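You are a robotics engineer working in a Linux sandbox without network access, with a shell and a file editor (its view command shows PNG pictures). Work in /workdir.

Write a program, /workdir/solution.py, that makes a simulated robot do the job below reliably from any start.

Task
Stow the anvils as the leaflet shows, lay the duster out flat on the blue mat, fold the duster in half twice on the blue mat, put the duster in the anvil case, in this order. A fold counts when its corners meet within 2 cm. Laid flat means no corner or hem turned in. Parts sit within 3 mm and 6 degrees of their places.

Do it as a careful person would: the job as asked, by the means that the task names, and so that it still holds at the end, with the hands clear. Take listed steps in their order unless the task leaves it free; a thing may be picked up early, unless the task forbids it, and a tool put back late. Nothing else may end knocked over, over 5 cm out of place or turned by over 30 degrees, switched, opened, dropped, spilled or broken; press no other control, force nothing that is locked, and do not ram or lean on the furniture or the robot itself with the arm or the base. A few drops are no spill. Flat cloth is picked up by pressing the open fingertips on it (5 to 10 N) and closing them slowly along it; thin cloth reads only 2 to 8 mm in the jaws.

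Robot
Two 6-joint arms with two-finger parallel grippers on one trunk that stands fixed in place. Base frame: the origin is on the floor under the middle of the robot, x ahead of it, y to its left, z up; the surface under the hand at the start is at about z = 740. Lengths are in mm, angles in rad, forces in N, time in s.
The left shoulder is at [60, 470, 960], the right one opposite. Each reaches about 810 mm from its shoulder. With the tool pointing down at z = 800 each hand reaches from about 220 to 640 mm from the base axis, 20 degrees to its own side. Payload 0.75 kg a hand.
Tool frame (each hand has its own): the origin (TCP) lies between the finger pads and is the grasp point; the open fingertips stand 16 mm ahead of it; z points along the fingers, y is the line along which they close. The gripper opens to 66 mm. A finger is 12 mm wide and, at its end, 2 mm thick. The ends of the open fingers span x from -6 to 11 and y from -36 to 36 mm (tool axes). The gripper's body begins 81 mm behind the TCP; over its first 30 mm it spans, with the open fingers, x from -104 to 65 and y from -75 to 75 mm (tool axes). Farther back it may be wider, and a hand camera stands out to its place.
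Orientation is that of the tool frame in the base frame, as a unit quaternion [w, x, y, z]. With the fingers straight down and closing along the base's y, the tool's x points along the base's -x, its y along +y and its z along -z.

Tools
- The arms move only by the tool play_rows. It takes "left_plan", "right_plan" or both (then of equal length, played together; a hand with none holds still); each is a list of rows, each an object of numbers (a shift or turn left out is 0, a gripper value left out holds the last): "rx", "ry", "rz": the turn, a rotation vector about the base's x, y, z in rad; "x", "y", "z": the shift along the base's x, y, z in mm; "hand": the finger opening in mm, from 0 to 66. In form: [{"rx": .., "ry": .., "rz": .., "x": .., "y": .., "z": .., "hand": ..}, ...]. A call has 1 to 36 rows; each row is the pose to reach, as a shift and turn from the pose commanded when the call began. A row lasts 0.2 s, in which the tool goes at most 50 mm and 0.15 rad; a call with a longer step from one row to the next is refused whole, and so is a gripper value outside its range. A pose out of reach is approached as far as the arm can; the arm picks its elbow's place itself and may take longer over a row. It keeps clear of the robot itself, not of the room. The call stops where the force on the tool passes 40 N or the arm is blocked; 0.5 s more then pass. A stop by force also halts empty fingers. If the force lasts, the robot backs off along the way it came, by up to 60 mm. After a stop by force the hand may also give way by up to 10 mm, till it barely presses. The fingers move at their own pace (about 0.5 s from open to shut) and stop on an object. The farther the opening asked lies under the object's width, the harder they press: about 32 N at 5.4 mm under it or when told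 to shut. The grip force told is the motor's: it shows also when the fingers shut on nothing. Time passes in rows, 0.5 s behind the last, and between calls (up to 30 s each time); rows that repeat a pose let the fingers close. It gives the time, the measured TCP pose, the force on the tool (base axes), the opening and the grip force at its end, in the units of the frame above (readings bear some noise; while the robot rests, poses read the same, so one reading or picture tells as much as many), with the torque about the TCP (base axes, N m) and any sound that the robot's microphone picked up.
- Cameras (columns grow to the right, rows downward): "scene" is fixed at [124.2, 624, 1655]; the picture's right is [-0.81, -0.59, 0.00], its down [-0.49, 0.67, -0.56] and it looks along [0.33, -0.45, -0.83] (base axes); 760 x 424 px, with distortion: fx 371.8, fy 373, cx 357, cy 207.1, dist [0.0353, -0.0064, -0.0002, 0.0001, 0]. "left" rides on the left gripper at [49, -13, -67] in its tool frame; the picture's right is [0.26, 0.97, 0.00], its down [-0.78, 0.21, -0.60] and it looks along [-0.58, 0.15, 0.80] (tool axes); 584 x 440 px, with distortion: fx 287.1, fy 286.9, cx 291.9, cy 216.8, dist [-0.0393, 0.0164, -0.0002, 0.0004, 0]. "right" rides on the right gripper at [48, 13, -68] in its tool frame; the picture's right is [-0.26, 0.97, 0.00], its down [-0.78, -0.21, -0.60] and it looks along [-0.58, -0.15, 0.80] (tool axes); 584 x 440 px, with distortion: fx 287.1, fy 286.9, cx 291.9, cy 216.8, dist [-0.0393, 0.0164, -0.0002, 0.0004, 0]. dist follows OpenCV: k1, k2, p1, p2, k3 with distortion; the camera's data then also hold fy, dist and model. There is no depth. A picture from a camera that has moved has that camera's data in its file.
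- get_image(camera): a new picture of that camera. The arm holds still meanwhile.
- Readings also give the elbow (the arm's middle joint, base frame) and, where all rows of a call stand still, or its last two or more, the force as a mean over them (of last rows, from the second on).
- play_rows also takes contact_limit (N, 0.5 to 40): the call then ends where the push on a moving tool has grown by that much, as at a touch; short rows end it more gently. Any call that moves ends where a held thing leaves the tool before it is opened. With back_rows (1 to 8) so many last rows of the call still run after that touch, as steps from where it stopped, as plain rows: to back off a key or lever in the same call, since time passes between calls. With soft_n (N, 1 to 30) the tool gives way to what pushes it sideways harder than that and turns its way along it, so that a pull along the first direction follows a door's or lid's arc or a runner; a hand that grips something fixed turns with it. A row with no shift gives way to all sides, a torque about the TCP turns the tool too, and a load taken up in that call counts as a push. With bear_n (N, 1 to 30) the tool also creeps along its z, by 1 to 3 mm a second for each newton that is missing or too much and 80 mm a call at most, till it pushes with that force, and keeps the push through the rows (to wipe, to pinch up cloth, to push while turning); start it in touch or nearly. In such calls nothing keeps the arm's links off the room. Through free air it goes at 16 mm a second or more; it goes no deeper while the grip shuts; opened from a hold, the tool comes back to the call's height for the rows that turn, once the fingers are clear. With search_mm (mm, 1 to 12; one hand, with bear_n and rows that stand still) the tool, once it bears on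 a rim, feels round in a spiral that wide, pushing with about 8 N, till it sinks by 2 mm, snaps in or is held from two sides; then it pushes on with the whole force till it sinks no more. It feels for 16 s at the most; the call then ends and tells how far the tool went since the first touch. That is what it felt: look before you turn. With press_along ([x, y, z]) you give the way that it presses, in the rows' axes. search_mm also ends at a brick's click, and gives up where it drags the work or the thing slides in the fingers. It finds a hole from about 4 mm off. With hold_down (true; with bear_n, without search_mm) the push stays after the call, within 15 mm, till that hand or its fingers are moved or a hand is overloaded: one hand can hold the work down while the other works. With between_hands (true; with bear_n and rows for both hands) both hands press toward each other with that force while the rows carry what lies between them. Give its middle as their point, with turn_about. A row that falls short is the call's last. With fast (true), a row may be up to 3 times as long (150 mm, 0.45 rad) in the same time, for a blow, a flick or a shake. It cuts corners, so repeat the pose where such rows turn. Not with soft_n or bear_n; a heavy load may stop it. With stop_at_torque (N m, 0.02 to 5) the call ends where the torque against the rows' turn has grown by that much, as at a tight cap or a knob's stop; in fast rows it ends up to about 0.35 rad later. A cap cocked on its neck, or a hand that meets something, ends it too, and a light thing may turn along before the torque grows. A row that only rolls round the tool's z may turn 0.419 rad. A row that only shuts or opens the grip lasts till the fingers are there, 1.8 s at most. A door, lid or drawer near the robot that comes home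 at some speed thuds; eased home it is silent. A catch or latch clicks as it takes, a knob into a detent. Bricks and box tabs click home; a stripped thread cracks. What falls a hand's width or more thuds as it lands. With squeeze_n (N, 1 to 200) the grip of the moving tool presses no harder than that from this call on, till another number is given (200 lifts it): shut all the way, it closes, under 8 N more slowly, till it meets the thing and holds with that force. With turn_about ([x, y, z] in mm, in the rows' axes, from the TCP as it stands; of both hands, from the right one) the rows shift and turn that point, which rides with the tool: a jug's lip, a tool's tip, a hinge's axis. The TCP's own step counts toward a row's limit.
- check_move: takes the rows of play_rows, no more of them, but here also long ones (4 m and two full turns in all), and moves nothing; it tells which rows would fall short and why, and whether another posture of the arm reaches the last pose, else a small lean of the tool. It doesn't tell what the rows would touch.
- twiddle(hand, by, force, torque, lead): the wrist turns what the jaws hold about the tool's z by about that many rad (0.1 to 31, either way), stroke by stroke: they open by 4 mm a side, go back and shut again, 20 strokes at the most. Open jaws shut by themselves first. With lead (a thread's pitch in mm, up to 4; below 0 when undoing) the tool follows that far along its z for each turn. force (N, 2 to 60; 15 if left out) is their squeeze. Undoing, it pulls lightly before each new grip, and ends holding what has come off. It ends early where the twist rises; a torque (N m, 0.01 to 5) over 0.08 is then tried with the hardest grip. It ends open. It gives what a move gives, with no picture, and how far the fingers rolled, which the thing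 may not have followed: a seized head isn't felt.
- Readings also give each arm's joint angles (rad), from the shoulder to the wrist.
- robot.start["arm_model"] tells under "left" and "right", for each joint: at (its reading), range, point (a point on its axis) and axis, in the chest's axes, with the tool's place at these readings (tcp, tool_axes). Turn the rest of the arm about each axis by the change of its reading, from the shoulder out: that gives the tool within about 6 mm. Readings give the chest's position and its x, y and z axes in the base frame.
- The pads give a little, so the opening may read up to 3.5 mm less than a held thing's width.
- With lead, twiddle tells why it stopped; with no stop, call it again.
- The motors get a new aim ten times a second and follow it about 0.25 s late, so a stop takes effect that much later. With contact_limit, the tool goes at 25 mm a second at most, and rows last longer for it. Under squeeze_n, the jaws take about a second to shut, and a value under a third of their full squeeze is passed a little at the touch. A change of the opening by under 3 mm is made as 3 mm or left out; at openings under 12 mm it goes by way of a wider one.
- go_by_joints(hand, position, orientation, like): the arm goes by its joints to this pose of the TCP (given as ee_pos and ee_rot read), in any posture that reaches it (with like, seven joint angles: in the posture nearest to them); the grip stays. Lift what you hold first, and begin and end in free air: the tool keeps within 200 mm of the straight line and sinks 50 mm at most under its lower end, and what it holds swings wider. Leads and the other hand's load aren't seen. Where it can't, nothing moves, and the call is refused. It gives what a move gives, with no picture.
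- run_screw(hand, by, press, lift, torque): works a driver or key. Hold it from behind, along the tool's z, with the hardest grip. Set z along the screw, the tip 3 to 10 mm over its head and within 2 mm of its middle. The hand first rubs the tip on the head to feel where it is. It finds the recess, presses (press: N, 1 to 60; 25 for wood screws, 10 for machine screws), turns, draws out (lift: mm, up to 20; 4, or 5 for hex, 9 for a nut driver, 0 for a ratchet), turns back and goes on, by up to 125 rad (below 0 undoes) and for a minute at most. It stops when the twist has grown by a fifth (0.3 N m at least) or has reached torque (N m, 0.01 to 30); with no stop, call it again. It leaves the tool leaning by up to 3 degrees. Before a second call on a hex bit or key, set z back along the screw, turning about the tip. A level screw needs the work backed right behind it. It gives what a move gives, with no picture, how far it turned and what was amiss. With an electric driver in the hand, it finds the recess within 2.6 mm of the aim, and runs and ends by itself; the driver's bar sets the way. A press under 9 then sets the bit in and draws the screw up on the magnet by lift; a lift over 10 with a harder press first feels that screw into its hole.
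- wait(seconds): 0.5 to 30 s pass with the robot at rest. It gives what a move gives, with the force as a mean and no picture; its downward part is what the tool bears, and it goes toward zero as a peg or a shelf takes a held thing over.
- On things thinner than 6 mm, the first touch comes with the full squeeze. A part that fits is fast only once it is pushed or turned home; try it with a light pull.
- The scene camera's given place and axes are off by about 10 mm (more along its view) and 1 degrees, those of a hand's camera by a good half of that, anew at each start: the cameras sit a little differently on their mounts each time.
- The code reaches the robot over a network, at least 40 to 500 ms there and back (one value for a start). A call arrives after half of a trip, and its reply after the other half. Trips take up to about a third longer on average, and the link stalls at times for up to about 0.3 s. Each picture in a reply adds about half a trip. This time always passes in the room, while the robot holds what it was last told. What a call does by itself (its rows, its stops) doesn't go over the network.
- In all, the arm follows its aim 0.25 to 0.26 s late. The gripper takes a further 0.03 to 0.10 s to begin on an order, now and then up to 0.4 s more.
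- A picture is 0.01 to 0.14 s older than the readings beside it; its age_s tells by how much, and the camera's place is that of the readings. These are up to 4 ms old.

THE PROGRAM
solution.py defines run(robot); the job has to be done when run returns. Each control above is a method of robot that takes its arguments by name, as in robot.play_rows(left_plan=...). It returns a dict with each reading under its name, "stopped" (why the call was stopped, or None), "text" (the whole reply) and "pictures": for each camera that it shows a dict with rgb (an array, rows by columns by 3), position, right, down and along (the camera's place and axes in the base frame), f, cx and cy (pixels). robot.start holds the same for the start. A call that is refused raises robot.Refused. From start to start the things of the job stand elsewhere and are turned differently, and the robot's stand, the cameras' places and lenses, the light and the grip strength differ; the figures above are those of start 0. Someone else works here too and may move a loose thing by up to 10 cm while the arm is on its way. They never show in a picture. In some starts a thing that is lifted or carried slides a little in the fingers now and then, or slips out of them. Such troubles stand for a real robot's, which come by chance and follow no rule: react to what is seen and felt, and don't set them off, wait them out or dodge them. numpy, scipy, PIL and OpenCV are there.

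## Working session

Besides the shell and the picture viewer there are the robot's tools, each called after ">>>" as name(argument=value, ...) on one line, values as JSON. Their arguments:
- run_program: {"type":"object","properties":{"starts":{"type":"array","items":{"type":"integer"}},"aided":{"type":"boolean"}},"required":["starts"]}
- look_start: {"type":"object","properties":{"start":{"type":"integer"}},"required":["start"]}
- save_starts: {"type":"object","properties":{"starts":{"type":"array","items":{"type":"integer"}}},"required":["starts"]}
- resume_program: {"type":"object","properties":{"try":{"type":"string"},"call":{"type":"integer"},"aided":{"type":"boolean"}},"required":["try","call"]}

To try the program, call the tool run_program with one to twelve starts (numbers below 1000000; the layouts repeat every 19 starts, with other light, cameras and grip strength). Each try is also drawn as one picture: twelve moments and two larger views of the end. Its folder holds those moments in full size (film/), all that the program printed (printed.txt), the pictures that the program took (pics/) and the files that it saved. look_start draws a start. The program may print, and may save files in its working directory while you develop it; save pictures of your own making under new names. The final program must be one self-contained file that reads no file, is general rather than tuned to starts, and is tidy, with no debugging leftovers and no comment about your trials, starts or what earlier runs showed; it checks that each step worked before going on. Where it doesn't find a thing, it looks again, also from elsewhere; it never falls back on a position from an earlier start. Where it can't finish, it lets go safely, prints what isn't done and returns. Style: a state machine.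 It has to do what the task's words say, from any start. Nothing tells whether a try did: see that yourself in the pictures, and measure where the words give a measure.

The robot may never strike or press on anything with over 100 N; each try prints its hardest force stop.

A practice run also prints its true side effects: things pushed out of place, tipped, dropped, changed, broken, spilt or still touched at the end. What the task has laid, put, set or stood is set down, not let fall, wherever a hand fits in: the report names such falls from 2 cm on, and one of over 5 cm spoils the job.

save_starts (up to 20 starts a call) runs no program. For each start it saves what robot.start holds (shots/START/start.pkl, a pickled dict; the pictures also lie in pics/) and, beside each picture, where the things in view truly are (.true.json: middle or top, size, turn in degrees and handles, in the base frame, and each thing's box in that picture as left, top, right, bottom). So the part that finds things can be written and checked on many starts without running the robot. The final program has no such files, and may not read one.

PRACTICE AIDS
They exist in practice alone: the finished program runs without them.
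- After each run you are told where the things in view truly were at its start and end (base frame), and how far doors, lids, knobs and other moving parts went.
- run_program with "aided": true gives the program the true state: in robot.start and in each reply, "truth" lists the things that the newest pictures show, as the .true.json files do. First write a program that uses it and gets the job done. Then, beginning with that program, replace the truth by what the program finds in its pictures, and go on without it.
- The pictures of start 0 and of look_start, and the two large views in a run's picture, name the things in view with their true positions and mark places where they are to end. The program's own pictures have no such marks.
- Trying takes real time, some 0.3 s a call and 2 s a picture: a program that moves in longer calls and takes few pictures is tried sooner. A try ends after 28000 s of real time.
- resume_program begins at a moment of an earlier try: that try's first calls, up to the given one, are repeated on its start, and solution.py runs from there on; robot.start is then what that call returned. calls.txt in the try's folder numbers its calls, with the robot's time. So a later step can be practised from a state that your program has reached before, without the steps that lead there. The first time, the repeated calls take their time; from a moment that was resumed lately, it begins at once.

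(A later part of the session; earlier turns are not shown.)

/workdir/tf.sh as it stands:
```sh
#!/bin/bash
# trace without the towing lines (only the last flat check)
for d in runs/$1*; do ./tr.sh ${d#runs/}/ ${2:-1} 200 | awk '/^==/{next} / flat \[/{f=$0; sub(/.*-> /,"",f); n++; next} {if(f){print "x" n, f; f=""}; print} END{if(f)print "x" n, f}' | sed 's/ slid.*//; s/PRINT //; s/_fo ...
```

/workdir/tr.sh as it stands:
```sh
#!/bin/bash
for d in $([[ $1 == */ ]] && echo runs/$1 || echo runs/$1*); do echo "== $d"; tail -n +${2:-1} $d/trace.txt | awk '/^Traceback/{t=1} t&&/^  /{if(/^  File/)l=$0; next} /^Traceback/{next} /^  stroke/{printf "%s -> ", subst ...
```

>>> run_program(starts=[3,22,5,24,14,33,12,31,6,25,16,35], aided=true)

```text
start 3: the program ran to its end; ended at 260 s after 130 calls; force stops 0; side effects: none; picture: runs/051_start3/film.png
truly, at the start (base frame, mm): flat anvil middle [303.0, 350.0, 760.0], turned -96.0 degrees; vee anvil middle [337.0, 555.0, 763.0], turned -157.0 degrees; ball anvil middle [510.0, 568.0, 765.0], turned 74.0 degrees; spot anvil middle [321.0, 433.0, 767.0], turned -15.0 degrees; duster middle [546.0, -207.0, 741.0], its own corners [[472.0, -396.0, 723.0], [729.0, -286.0, 742.0], [618.0, -25.0, 743.0], [361.0, -139.0, 741.0]], 100% lying open; blue mat top [485.0, 75.0, 742.0], turned -90.0 degrees; anvil case top [488.0, 395.0, 748.0], turned -90.0 degrees; anvil case middle [525.0, 395.0, 760.0], turned -90.0 degrees
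truly, at the end (base frame, mm): flat anvil middle [303.0, 350.0, 760.0], turned -96.0 degrees; vee anvil middle [337.0, 555.0, 763.0], turned -157.0 degrees; ball anvil middle [510.0, 568.0, 765.0], turned 74.0 degrees; spot anvil middle [321.0, 433.0, 767.0], turned -15.0 degrees; duster middle [492.0, 352.0, 761.0], its own corners [[417.0, 331.0, 769.0], [507.0, 235.0, 743.0], [495.0, 244.0, 743.0], [424.0, 338.0, 764.0]], 32% lying open; blue mat top [485.0, 75.0, 742.0], turned -90.0 degrees; anvil case top [488.0, 395.0, 748.0], turned -90.0 degrees; anvil case middle [525.0, 395.0, 760.0], turned -90.0 degrees

start 22: the program ran to its end; ended at 217 s after 110 calls; force stops 0; side effects: none; picture: runs/051_start22/film.png
truly, at the start (base frame, mm): flat anvil middle [303.0, 350.0, 760.0], turned -96.0 degrees; vee anvil middle [337.0, 555.0, 763.0], turned -157.0 degrees; ball anvil middle [510.0, 568.0, 765.0], turned 74.0 degrees; spot anvil middle [321.0, 433.0, 767.0], turned -15.0 degrees; duster middle [546.0, -207.0, 741.0], its own corners [[472.0, -396.0, 723.0], [729.0, -286.0, 742.0], [618.0, -25.0, 743.0], [361.0, -139.0, 741.0]], 100% lying open; blue mat top [485.0, 75.0, 742.0], turned -90.0 degrees; anvil case top [488.0, 395.0, 748.0], turned -90.0 degrees; anvil case middle [525.0, 395.0, 760.0], turned -90.0 degrees
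truly, at the end (base frame, mm): flat anvil middle [303.0, 350.0, 760.0], turned -96.0 degrees; vee anvil middle [337.0, 555.0, 763.0], turned -157.0 degrees; ball anvil middle [510.0, 568.0, 765.0], turned 74.0 degrees; spot anvil middle [321.0, 433.0, 767.0], turned -15.0 degrees; duster middle [424.0, 392.0, 762.0], its own corners [[467.0, 331.0, 761.0], [385.0, 312.0, 786.0], [373.0, 318.0, 792.0], [439.0, 328.0, 760.0]], 21% lying open; blue mat top [485.0, 75.0, 742.0], turned -90.0 degrees; anvil case top [485.0, 396.0, 748.0], turned -90.0 degrees; anvil case middle [522.0, 396.0, 760.0], turned -90.0 degrees

start 5: the program ran to its end; ended at 296 s after 129 calls; force stops 0; side effects: none; picture: runs/051_start5/film.png
truly, at the start (base frame, mm): flat anvil middle [332.0, 171.0, 760.0], turned -62.0 degrees; vee anvil middle [402.0, 380.0, 763.0], turned 86.0 degrees; ball anvil middle [464.0, 398.0, 765.0], turned 91.0 degrees; spot anvil middle [292.0, 108.0, 767.0], turned -96.0 degrees; duster middle [427.0, -396.0, 741.0], its own corners [[284.0, -545.0, 741.0], [565.0, -539.0, 742.0], [565.0, -256.0, 743.0], [284.0, -261.0, 743.0]], 100% lying open; blue mat top [485.0, -125.0, 742.0], turned -90.0 degrees; anvil case top [488.0, 195.0, 748.0], turned -90.0 degrees; anvil case middle [525.0, 195.0, 760.0], turned -90.0 degrees; leaflet middle [801.0, 82.0, 873.0], turned -88.0 degrees
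truly, at the end (base frame, mm): flat anvil middle [332.0, 171.0, 760.0], turned -62.0 degrees; vee anvil middle [402.0, 380.0, 763.0], turned 86.0 degrees; ball anvil middle [464.0, 398.0, 765.0], turned 91.0 degrees; spot anvil middle [292.0, 108.0, 767.0], turned -96.0 degrees; duster middle [484.0, 145.0, 760.0], its own corners [[412.0, 133.0, 770.0], [494.0, 27.0, 743.0], [484.0, 33.0, 743.0], [415.0, 133.0, 766.0]], 33% lying open; blue mat top [485.0, -125.0, 742.0], turned -90.0 degrees; anvil case top [488.0, 195.0, 748.0], turned -90.0 degrees; anvil case middle [525.0, 195.0, 760.0], turned -90.0 degrees

start 24: the program ran to its end; ended at 253 s after 110 calls; force stops 0; side effects: none; picture: runs/051_start24/film.png
truly, at the start (base frame, mm): flat anvil middle [332.0, 170.0, 760.0], turned -62.0 degrees; vee anvil middle [402.0, 379.0, 763.0], turned 86.0 degrees; ball anvil middle [464.0, 398.0, 765.0], turned 91.0 degrees; spot anvil middle [292.0, 108.0, 767.0], turned -96.0 degrees; duster middle [427.0, -396.0, 741.0], its own corners [[284.0, -545.0, 741.0], [565.0, -540.0, 742.0], [565.0, -256.0, 743.0], [284.0, -261.0, 743.0]], 100% lying open; blue mat top [485.0, -125.0, 742.0], turned -90.0 degrees; anvil case top [488.0, 195.0, 748.0], turned -90.0 degrees; anvil case middle [525.0, 195.0, 760.0], turned -90.0 degrees
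truly, at the end (base frame, mm): flat anvil middle [332.0, 170.0, 760.0], turned -62.0 degrees; vee anvil middle [402.0, 379.0, 763.0], turned 86.0 degrees; ball anvil middle [464.0, 398.0, 765.0], turned 91.0 degrees; spot anvil middle [292.0, 108.0, 767.0], turned -96.0 degrees; duster middle [489.0, 177.0, 753.0], its own corners [[415.0, 124.0, 756.0], [444.0, 100.0, 775.0], [430.0, 100.0, 768.0], [424.0, 125.0, 753.0]], 28% lying open; blue mat top [485.0, -125.0, 742.0], turned -90.0 degrees; anvil case top [488.0, 195.0, 748.0], turned -90.0 degrees; anvil case middle [525.0, 195.0, 760.0], turned -90.0 degrees

start 14: the program ran to its end; ended at 275 s after 136 calls; force stops 0; side effects: none; picture: runs/051_start14/film.png
truly, at the start (base frame, mm): flat anvil middle [290.0, 165.0, 760.0], turned -98.0 degrees; vee anvil middle [392.0, 418.0, 763.0], turned 86.0 degrees; ball anvil middle [300.0, 245.0, 765.0], turned -101.0 degrees; spot anvil middle [346.0, 164.0, 767.0], turned -105.0 degrees; duster middle [553.0, -424.0, 740.0], its own corners [[365.0, -511.0, 741.0], [629.0, -587.0, 703.0], [732.0, -344.0, 741.0], [468.0, -247.0, 743.0]], 100% lying open; blue mat top [485.0, -125.0, 742.0], turned -90.0 degrees; anvil case top [488.0, 195.0, 748.0], turned -90.0 degrees; anvil case middle [525.0, 195.0, 760.0], turned -90.0 degrees
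truly, at the end (base frame, mm): flat anvil middle [290.0, 165.0, 760.0], turned -98.0 degrees; vee anvil middle [392.0, 418.0, 763.0], turned 86.0 degrees; ball anvil middle [300.0, 245.0, 765.0], turned -101.0 degrees; spot anvil middle [346.0, 164.0, 767.0], turned -105.0 degrees; duster middle [483.0, 199.0, 755.0], its own corners [[406.0, 129.0, 749.0], [419.0, 146.0, 749.0], [407.0, 153.0, 749.0], [406.0, 139.0, 749.0]], 25% lying open; blue mat top [485.0, -125.0, 742.0], turned -90.0 degrees; anvil case top [488.0, 195.0, 748.0], turned -90.0 degrees; anvil case middle [525.0, 195.0, 760.0], turned -90.0 degrees

start 33: the program ran to its end; ended at 230 s after 116 calls; force stops 0; side effects: none; picture: runs/051_start33/film.png
truly, at the start (base frame, mm): flat anvil middle [290.0, 165.0, 760.0], turned -98.0 degrees; vee anvil middle [392.0, 418.0, 763.0], turned 86.0 degrees; ball anvil middle [300.0, 245.0, 765.0], turned -101.0 degrees; spot anvil middle [346.0, 164.0, 767.0], turned -105.0 degrees; duster middle [553.0, -424.0, 740.0], its own corners [[365.0, -511.0, 741.0], [629.0, -587.0, 703.0], [732.0, -344.0, 741.0], [468.0, -247.0, 743.0]], 100% lying open; blue mat top [485.0, -125.0, 742.0], turned -90.0 degrees; anvil case top [488.0, 195.0, 748.0], turned -90.0 degrees; anvil case middle [525.0, 195.0, 760.0], turned -90.0 degrees
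truly, at the end (base frame, mm): flat anvil middle [290.0, 165.0, 760.0], turned -98.0 degrees; vee anvil middle [392.0, 418.0, 763.0], turned 86.0 degrees; ball anvil middle [300.0, 245.0, 765.0], turned -101.0 degrees; spot anvil middle [346.0, 164.0, 767.0], turned -105.0 degrees; duster middle [488.0, 184.0, 753.0], its own corners [[419.0, 120.0, 754.0], [433.0, 102.0, 749.0], [426.0, 107.0, 750.0], [422.0, 130.0, 752.0]], 28% lying open; blue mat top [485.0, -125.0, 742.0], turned -90.0 degrees; anvil case top [488.0, 195.0, 748.0], turned -90.0 degrees; anvil case middle [525.0, 195.0, 760.0], turned -90.0 degrees

start 12: the program ran to its end; ended at 336 s after 146 calls; force stops 0; side effects: none; picture: runs/051_start12/film.png
truly, at the start (base frame, mm): flat anvil middle [311.0, 203.0, 760.0], turned -113.0 degrees; vee anvil middle [361.0, 377.0, 763.0], turned -47.0 degrees; ball anvil middle [484.0, 415.0, 765.0], turned 87.0 degrees; spot anvil middle [315.0, 99.0, 767.0], turned -71.0 degrees; duster middle [481.0, -409.0, 741.0], its own corners [[334.0, -554.0, 741.0], [616.0, -556.0, 742.0], [623.0, -273.0, 743.0], [341.0, -270.0, 743.0]], 100% lying open; blue mat top [485.0, -125.0, 742.0], turned -90.0 degrees; anvil case top [488.0, 195.0, 748.0], turned -90.0 degrees; anvil case middle [525.0, 195.0, 760.0], turned -90.0 degrees
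truly, at the end (base frame, mm): flat anvil middle [311.0, 203.0, 760.0], turned -113.0 degrees; vee anvil middle [361.0, 377.0, 763.0], turned -47.0 degrees; ball anvil middle [484.0, 415.0, 765.0], turned 87.0 degrees; spot anvil middle [315.0, 99.0, 767.0], turned -71.0 degrees; duster middle [488.0, 179.0, 763.0], its own corners [[397.0, 154.0, 754.0], [551.0, 100.0, 764.0], [523.0, 72.0, 777.0], [396.0, 134.0, 751.0]], 29% lying open; blue mat top [485.0, -125.0, 742.0], turned -90.0 degrees; anvil case top [488.0, 195.0, 748.0], turned -90.0 degrees; anvil case middle [525.0, 195.0, 760.0], turned -90.0 degrees

start 31: the program ran to its end; ended at 217 s after 103 calls; force stops 0; side effects: none; picture: runs/051_start31/film.png
truly, at the start (base frame, mm): flat anvil middle [311.0, 203.0, 760.0], turned -113.0 degrees; vee anvil middle [361.0, 377.0, 763.0], turned -47.0 degrees; ball anvil middle [484.0, 415.0, 765.0], turned 87.0 degrees; spot anvil middle [315.0, 99.0, 767.0], turned -71.0 degrees; duster middle [481.0, -409.0, 741.0], its own corners [[334.0, -554.0, 741.0], [616.0, -556.0, 742.0], [623.0, -273.0, 743.0], [341.0, -270.0, 743.0]], 100% lying open; blue mat top [485.0, -125.0, 742.0], turned -90.0 degrees; anvil case top [488.0, 195.0, 748.0], turned -90.0 degrees; anvil case middle [525.0, 195.0, 760.0], turned -90.0 degrees
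truly, at the end (base frame, mm): flat anvil middle [311.0, 203.0, 760.0], turned -113.0 degrees; vee anvil middle [361.0, 377.0, 763.0], turned -47.0 degrees; ball anvil middle [484.0, 415.0, 765.0], turned 87.0 degrees; spot anvil middle [315.0, 99.0, 767.0], turned -71.0 degrees; duster middle [485.0, 202.0, 754.0], its own corners [[412.0, 131.0, 751.0], [425.0, 130.0, 749.0], [413.0, 149.0, 749.0], [410.0, 147.0, 752.0]], 27% lying open; blue mat top [485.0, -125.0, 742.0], turned -90.0 degrees; anvil case top [488.0, 195.0, 748.0], turned -90.0 degrees; anvil case middle [525.0, 195.0, 760.0], turned -90.0 degrees

start 6: the program ran to its end; ended at 229 s after 119 calls; force stops 0; side effects: none; picture: runs/051_start6/film.png
truly, at the start (base frame, mm): flat anvil middle [343.0, 164.0, 760.0], turned -93.0 degrees; vee anvil middle [349.0, 400.0, 763.0], turned 170.0 degrees; ball anvil middle [328.0, 241.0, 765.0], turned -102.0 degrees; spot anvil middle [299.0, 110.0, 767.0], turned -85.0 degrees; duster middle [524.0, -404.0, 741.0], its own corners [[336.0, -491.0, 741.0], [600.0, -587.0, 734.0], [702.0, -324.0, 741.0], [439.0, -227.0, 743.0]], 100% lying open; blue mat top [485.0, -125.0, 742.0], turned -90.0 degrees; anvil case top [488.0, 195.0, 748.0], turned -90.0 degrees; anvil case middle [525.0, 195.0, 760.0], turned -90.0 degrees
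truly, at the end (base frame, mm): flat anvil middle [343.0, 164.0, 760.0], turned -93.0 degrees; vee anvil middle [349.0, 400.0, 763.0], turned 170.0 degrees; ball anvil middle [328.0, 241.0, 765.0], turned -102.0 degrees; spot anvil middle [299.0, 110.0, 767.0], turned -85.0 degrees; duster middle [485.0, 194.0, 755.0], its own corners [[412.0, 126.0, 754.0], [424.0, 131.0, 749.0], [414.0, 132.0, 750.0], [415.0, 133.0, 752.0]], 26% lying open; blue mat top [485.0, -125.0, 742.0], turned -90.0 degrees; anvil case top [488.0, 195.0, 748.0], turned -90.0 degrees; anvil case middle [525.0, 195.0, 760.0], turned -90.0 degrees

start 25: the program ran to its end; ended at 263 s after 126 calls; force stops 0; side effects: none; picture: runs/051_start25/film.png
truly, at the start (base frame, mm): flat anvil middle [343.0, 164.0, 760.0], turned -93.0 degrees; vee anvil middle [349.0, 400.0, 763.0], turned 170.0 degrees; ball anvil middle [328.0, 241.0, 765.0], turned -102.0 degrees; spot anvil middle [299.0, 110.0, 767.0], turned -85.0 degrees; duster middle [524.0, -404.0, 741.0], its own corners [[336.0, -491.0, 741.0], [600.0, -587.0, 734.0], [702.0, -324.0, 741.0], [439.0, -227.0, 743.0]], 100% lying open; blue mat top [485.0, -125.0, 742.0], turned -90.0 degrees; anvil case top [488.0, 195.0, 748.0], turned -90.0 degrees; anvil case middle [525.0, 195.0, 760.0], turned -90.0 degrees
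truly, at the end (base frame, mm): flat anvil middle [343.0, 164.0, 760.0], turned -93.0 degrees; ball anvil middle [328.0, 241.0, 765.0], turned -102.0 degrees; spot anvil middle [299.0, 110.0, 767.0], turned -85.0 degrees; duster middle [382.0, -123.0, 753.0], its own corners [[285.0, -171.0, 743.0], [452.0, -223.0, 744.0], [401.0, -5.0, 743.0], [322.0, -167.0, 752.0]], 42% lying open; blue mat top [485.0, -125.0, 742.0], turned -90.0 degrees; anvil case top [488.0, 195.0, 748.0], turned -90.0 degrees; anvil case middle [525.0, 195.0, 760.0], turned -90.0 degrees

start 16: the program ran to its end; ended at 268 s after 135 calls; force stops 0; side effects: none; picture: runs/051_start16/film.png
truly, at the start (base frame, mm): flat anvil middle [348.0, 309.0, 760.0], turned -92.0 degrees; vee anvil middle [470.0, 465.0, 763.0], turned -107.0 degrees; ball anvil middle [310.0, 400.0, 765.0], turned -49.0 degrees; spot anvil middle [354.0, 219.0, 767.0], turned -111.0 degrees; duster middle [484.0, -308.0, 741.0], its own corners [[316.0, -428.0, 741.0], [594.0, -475.0, 741.0], [645.0, -196.0, 743.0], [368.0, -149.0, 743.0]], 100% lying open; blue mat top [485.0, -25.0, 742.0], turned -90.0 degrees; anvil case top [488.0, 295.0, 748.0], turned -90.0 degrees; anvil case middle [525.0, 295.0, 760.0], turned -90.0 degrees
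truly, at the end (base frame, mm): flat anvil middle [348.0, 309.0, 760.0], turned -92.0 degrees; vee anvil middle [470.0, 465.0, 763.0], turned -107.0 degrees; ball anvil middle [310.0, 400.0, 765.0], turned -49.0 degrees; spot anvil middle [354.0, 219.0, 767.0], turned -111.0 degrees; duster middle [487.0, 291.0, 754.0], its own corners [[419.0, 216.0, 753.0], [427.0, 224.0, 749.0], [416.0, 230.0, 749.0], [417.0, 231.0, 752.0]], 26% lying open; blue mat top [485.0, -25.0, 742.0], turned -90.0 degrees; anvil case top [488.0, 295.0, 748.0], turned -90.0 degrees; anvil case middle [525.0, 295.0, 760.0], turned -90.0 degrees

start 35: the program ran to its end; ended at 264 s after 126 calls; force stops 0; side effects: none; picture: runs/051_start35/film.png
truly, at the start (base frame, mm): flat anvil middle [348.0, 309.0, 760.0], turned -92.0 degrees; vee anvil middle [470.0, 465.0, 763.0], turned -107.0 degrees; ball anvil middle [310.0, 400.0, 765.0], turned -49.0 degrees; spot anvil middle [354.0, 219.0, 767.0], turned -111.0 degrees; duster middle [484.0, -308.0, 741.0], its own corners [[316.0, -428.0, 741.0], [594.0, -475.0, 741.0], [645.0, -196.0, 743.0], [368.0, -149.0, 743.0]], 100% lying open; blue mat top [485.0, -25.0, 742.0], turned -90.0 degrees; anvil case top [488.0, 295.0, 748.0], turned -90.0 degrees; anvil case middle [525.0, 295.0, 760.0], turned -90.0 degrees
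truly, at the end (base frame, mm): flat anvil middle [348.0, 309.0, 760.0], turned -92.0 degrees; vee anvil middle [470.0, 465.0, 763.0], turned -107.0 degrees; ball anvil middle [310.0, 400.0, 765.0], turned -49.0 degrees; spot anvil middle [354.0, 219.0, 767.0], turned -111.0 degrees; duster middle [485.0, 288.0, 753.0], its own corners [[411.0, 215.0, 753.0], [421.0, 226.0, 749.0], [415.0, 229.0, 750.0], [412.0, 227.0, 752.0]], 26% lying open; blue mat top [485.0, -25.0, 742.0], turned -90.0 degrees; anvil case top [488.0, 295.0, 748.0], turned -90.0 degrees; anvil case middle [525.0, 295.0, 760.0], turned -90.0 degrees
```

```bash
cd /workdir; ./tf.sh 051 | grep -v "CLOSE {'left case': [0-9]}" | cut -c1-120; python top.py 240 0.9 6 051:second,stowed
```

```text
layout 12 deep=38
x5 48 flat [399 396] 76.4 [428 -105] -7 t0 
x6 58 flat [400 388] 74.7 [432 -89] 0 t10 
r [115 -119] 37@-46 c7 -> 63 smooth_duster check_flat
x8 77 flat [397 396] 76.2 [436 -84] -0 t0 
96 first 38.0 D-A [-13 8] C-B [-11 -9] 
 EMPTY 103 right
 hangs r2.2 l3.2 > r2.1 l3.0 [-13 -15 1] [-57 55 -21]
124 second 17.7 [467 -27] -3  [-1 31] [35 27] [9 50] t52 MAX 51 
 pinched 6.7 max 51
 hangs 6.1 max 103
141 stowed 21.9 [486 167] -1  [1 20] [155 -34] [127 -62] t53 MAX 163 
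layout 14 deep=38
x6 56 flat [400 392] 75.8 [432 -91] 0 t5 
73 first 38.1 D-A [-7 -8] C-B [-5 -6] 
 EMPTY 85 left
 EMPTY 88 left
 [88] Hitch in fold_twice: the fingers hold no cloth
88 let_go check_first
91 first 34.5 D-A [-6 -12] C-B [2 -2] 
 hangs r2.8 l2.4 > r2.4 l2.1 [-25 3 1] [-26 -4 -10]
115 second 18.6 [452 -24] -3  [-1 -14] [12 7] [-1 14] t30 MAX 28 
 pinched 4.9 max 27
 hangs 3.5 max 25
131 stowed 20.0 [484 199] -3  [0 -10] [13 7] [1 14] t32 MAX 24 
layout 16 deep=38
x7 72 flat [402 390] 75.8 [440 -63] -2 t6 
90 first 38.3 D-A [-4 -7] C-B [-3 -3] 
 hangs r3.2 l3.5 > r3.2 l3.5 [-14 15 3] [-17 21 2]
114 second 19.0 [451 3] -3  [-2 0] [9 4] [-1 -1] t26 MAX 13 
 pinched 3.2 max 13
 hangs 3.2 max 13
130 stowed 20.9 [496 290] 2  [2 -15] [10 -7] [-1 -1] t36 MAX 15 
layout 3 deep=38
x5 50 flat [399 395] 76.3 [426 68] -1 t0 
66 first 37.8 D-A [-2 -10] C-B [-1 0] 
 hangs r3.4 l6.5 > r3.4 l2.9 [-17 17 2] [-18 5 -2]
90 second 19.5 [451 43] -5  [-2 -10] [6 -5] [-1 -5] t22 MAX 10 
 pinched 3.8 max 13
 hangs 3.6 max 23
105 stowed 15.4 [426 387] 8  [28 3] [-54 -15] [-66 -9] t53 MAX 100 
layout 5 tilts=(38,41,22) deep=46 wide=58
x5 49 flat [401 392] 76.2 [430 -96] 0 t2 
66 first 38.0 D-A [-4 -11] C-B [-3 -10] 
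 hangs r3.3 l8.1 > r3.0 l3.0 [-13 19 3] [-20 2 0]
89 second 20.4 [453 -19] -4  [-2 -8] [11 -18] [-1 -17] t22 MAX 21 
 pinched 7.0 max 21
 hangs 2.6 max 49
105 stowed 21.7 [494 176] 6  [-9 -1] [20 -25] [6 -25] t31 MAX 42 
layout 6 tilts=(38,41,22) deep=46 wide=58
x5 54 flat [400 390] 75.2 [431 -87] 0 t8 
73 first 30.4 D-A [-32 -3] C-B [93 -212] 
 EMPTY 85 left
 EMPTY 88 left
 [88] Hitch in fold_twice: the fingers hold no cloth
88 let_go check_first
91 first 30.2 D-A [-33 -3] C-B [52 -218] 
 EMPTY 103 left
 EMPTY 106 left
 [106] Hitch in fold_twice: the fingers hold no cloth
106 let_go check_first
109 first 29.6 D-A [-37 -4] C-B [51 -218] 
 EMPTY 122 left
 EMPTY 125 left
 [125] Hitch in fold_twice: the fingers hold no cloth
 [125] Stopped: the fingers hold no cloth.
layout 3 tilts=(38,41,22) deep=46 wide=58
x6 65 flat [401 392] 75.9 [424 73] -0 t3 
83 first 38.0 D-A [-4 -8] C-B [-3 0] 
 hangs r2.4 l8.4 > r2.4 l8.0 [-21 20 2] [-39 13 -1]
107 second 20.6 [448 44] -1  [-2 1] [13 -14] [-0 -17] t24 MAX 22 
 pinched 8.8 max 25
 hangs 8.8 max 132
125 stowed 26.1 [493 350] -13  [-7 -7] [83 -103] [71 -94] t45 MAX 134 
layout 12 deep=38
x3 31 flat [399 396] 76.5 [420 -115] -5 t0 
l [121 122] 40@73 c4 -> [41] CLOSE {'left case': 10}
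x4 42 flat [402 392] 76.0 [437 -93] -0 t3 
59 first 37.9 D-A [-8 -8] C-B [-6 -7] 
 hangs r3.0 l3.4 > r3.0 l3.4 [-18 -9 1] [-58 -5 2]
84 second 19.8 [460 -20] -7  [5 -15] [13 1] [1 10] t35 MAX 25 
 pinched 3.4 max 21
 hangs 3.4 max 24
100 stowed 19.9 [493 202] -2  [2 -16] [15 -17] [3 2] t44 MAX 23 
layout 14 tilts=(38,41,22) deep=46 wide=58
x5 52 flat [401 390] 75.8 [429 -91] -1 t4 
70 first 38.0 D-A [-4 -9] C-B [-2 -0] 
 hangs r2.8 l8.7 > r2.8 l8.7 [-20 19 0] [-33 8 1]
93 second 20.4 [450 -19] -1  [-1 -7] [10 -12] [0 -16] t20 MAX 16 
 pinched 6.2 max 20
 hangs 4.7 max 30
111 stowed 21.5 [490 185] 4  [-3 -10] [11 -28] [4 -23] t30 MAX 30 
layout 16 deep=38
x6 63 flat [400 392] 75.9 [438 -59] -0 t5 
81 first 38.1 D-A [-4 -8] C-B [-2 -5] 
 hangs r3.3 l3.0 > r3.3 l3.0 [-32 -7 -3] [-32 -3 -4]
104 second 19.7 [456 13] -6  [-3 -3] [9 21] [2 16] t29 MAX 27 
 pinched 4.0 max 18
 hangs 3.3 max 14
121 stowed 20.4 [489 287] -1  [-1 -12] [9 -1] [3 2] t27 MAX 15 
layout 5 deep=38
x7 69 flat [400 391] 75.9 [428 -95] 0 t3 
87 first 37.8 D-A [-3 -7] C-B [-2 -1] 
 hangs r3.0 l9.1 > r3.0 l9.0 [-18 19 1] [-45 8 1]
109 second 20.5 [445 -21] 0  [-3 -3] [9 -13] [0 -18] t16 MAX 18 
 pinched 8.5 max 18
 hangs 7.7 max 127
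124 stowed 25.7 [492 145] 28  [-3 -0] [79 -106] [69 -100] t49 MAX 137 
layout 6 deep=38
x6 60 flat [398 396] 76.2 [428 -85] -1 t0 
77 first 37.9 D-A [-4 -9] C-B [-2 -2] 
 hangs r3.4 l3.1 > r3.1 l2.7 [-11 15 4] [-19 10 -4]
100 second 18.7 [452 -27] -2  [-2 -8] [8 4] [0 1] t29 MAX 16 
 pinched 8.2 max 15
 hangs 3.4 max 13
116 stowed 19.4 [488 194] -0  [-3 -7] [9 -2] [-1 -1] t40 MAX 14 
```

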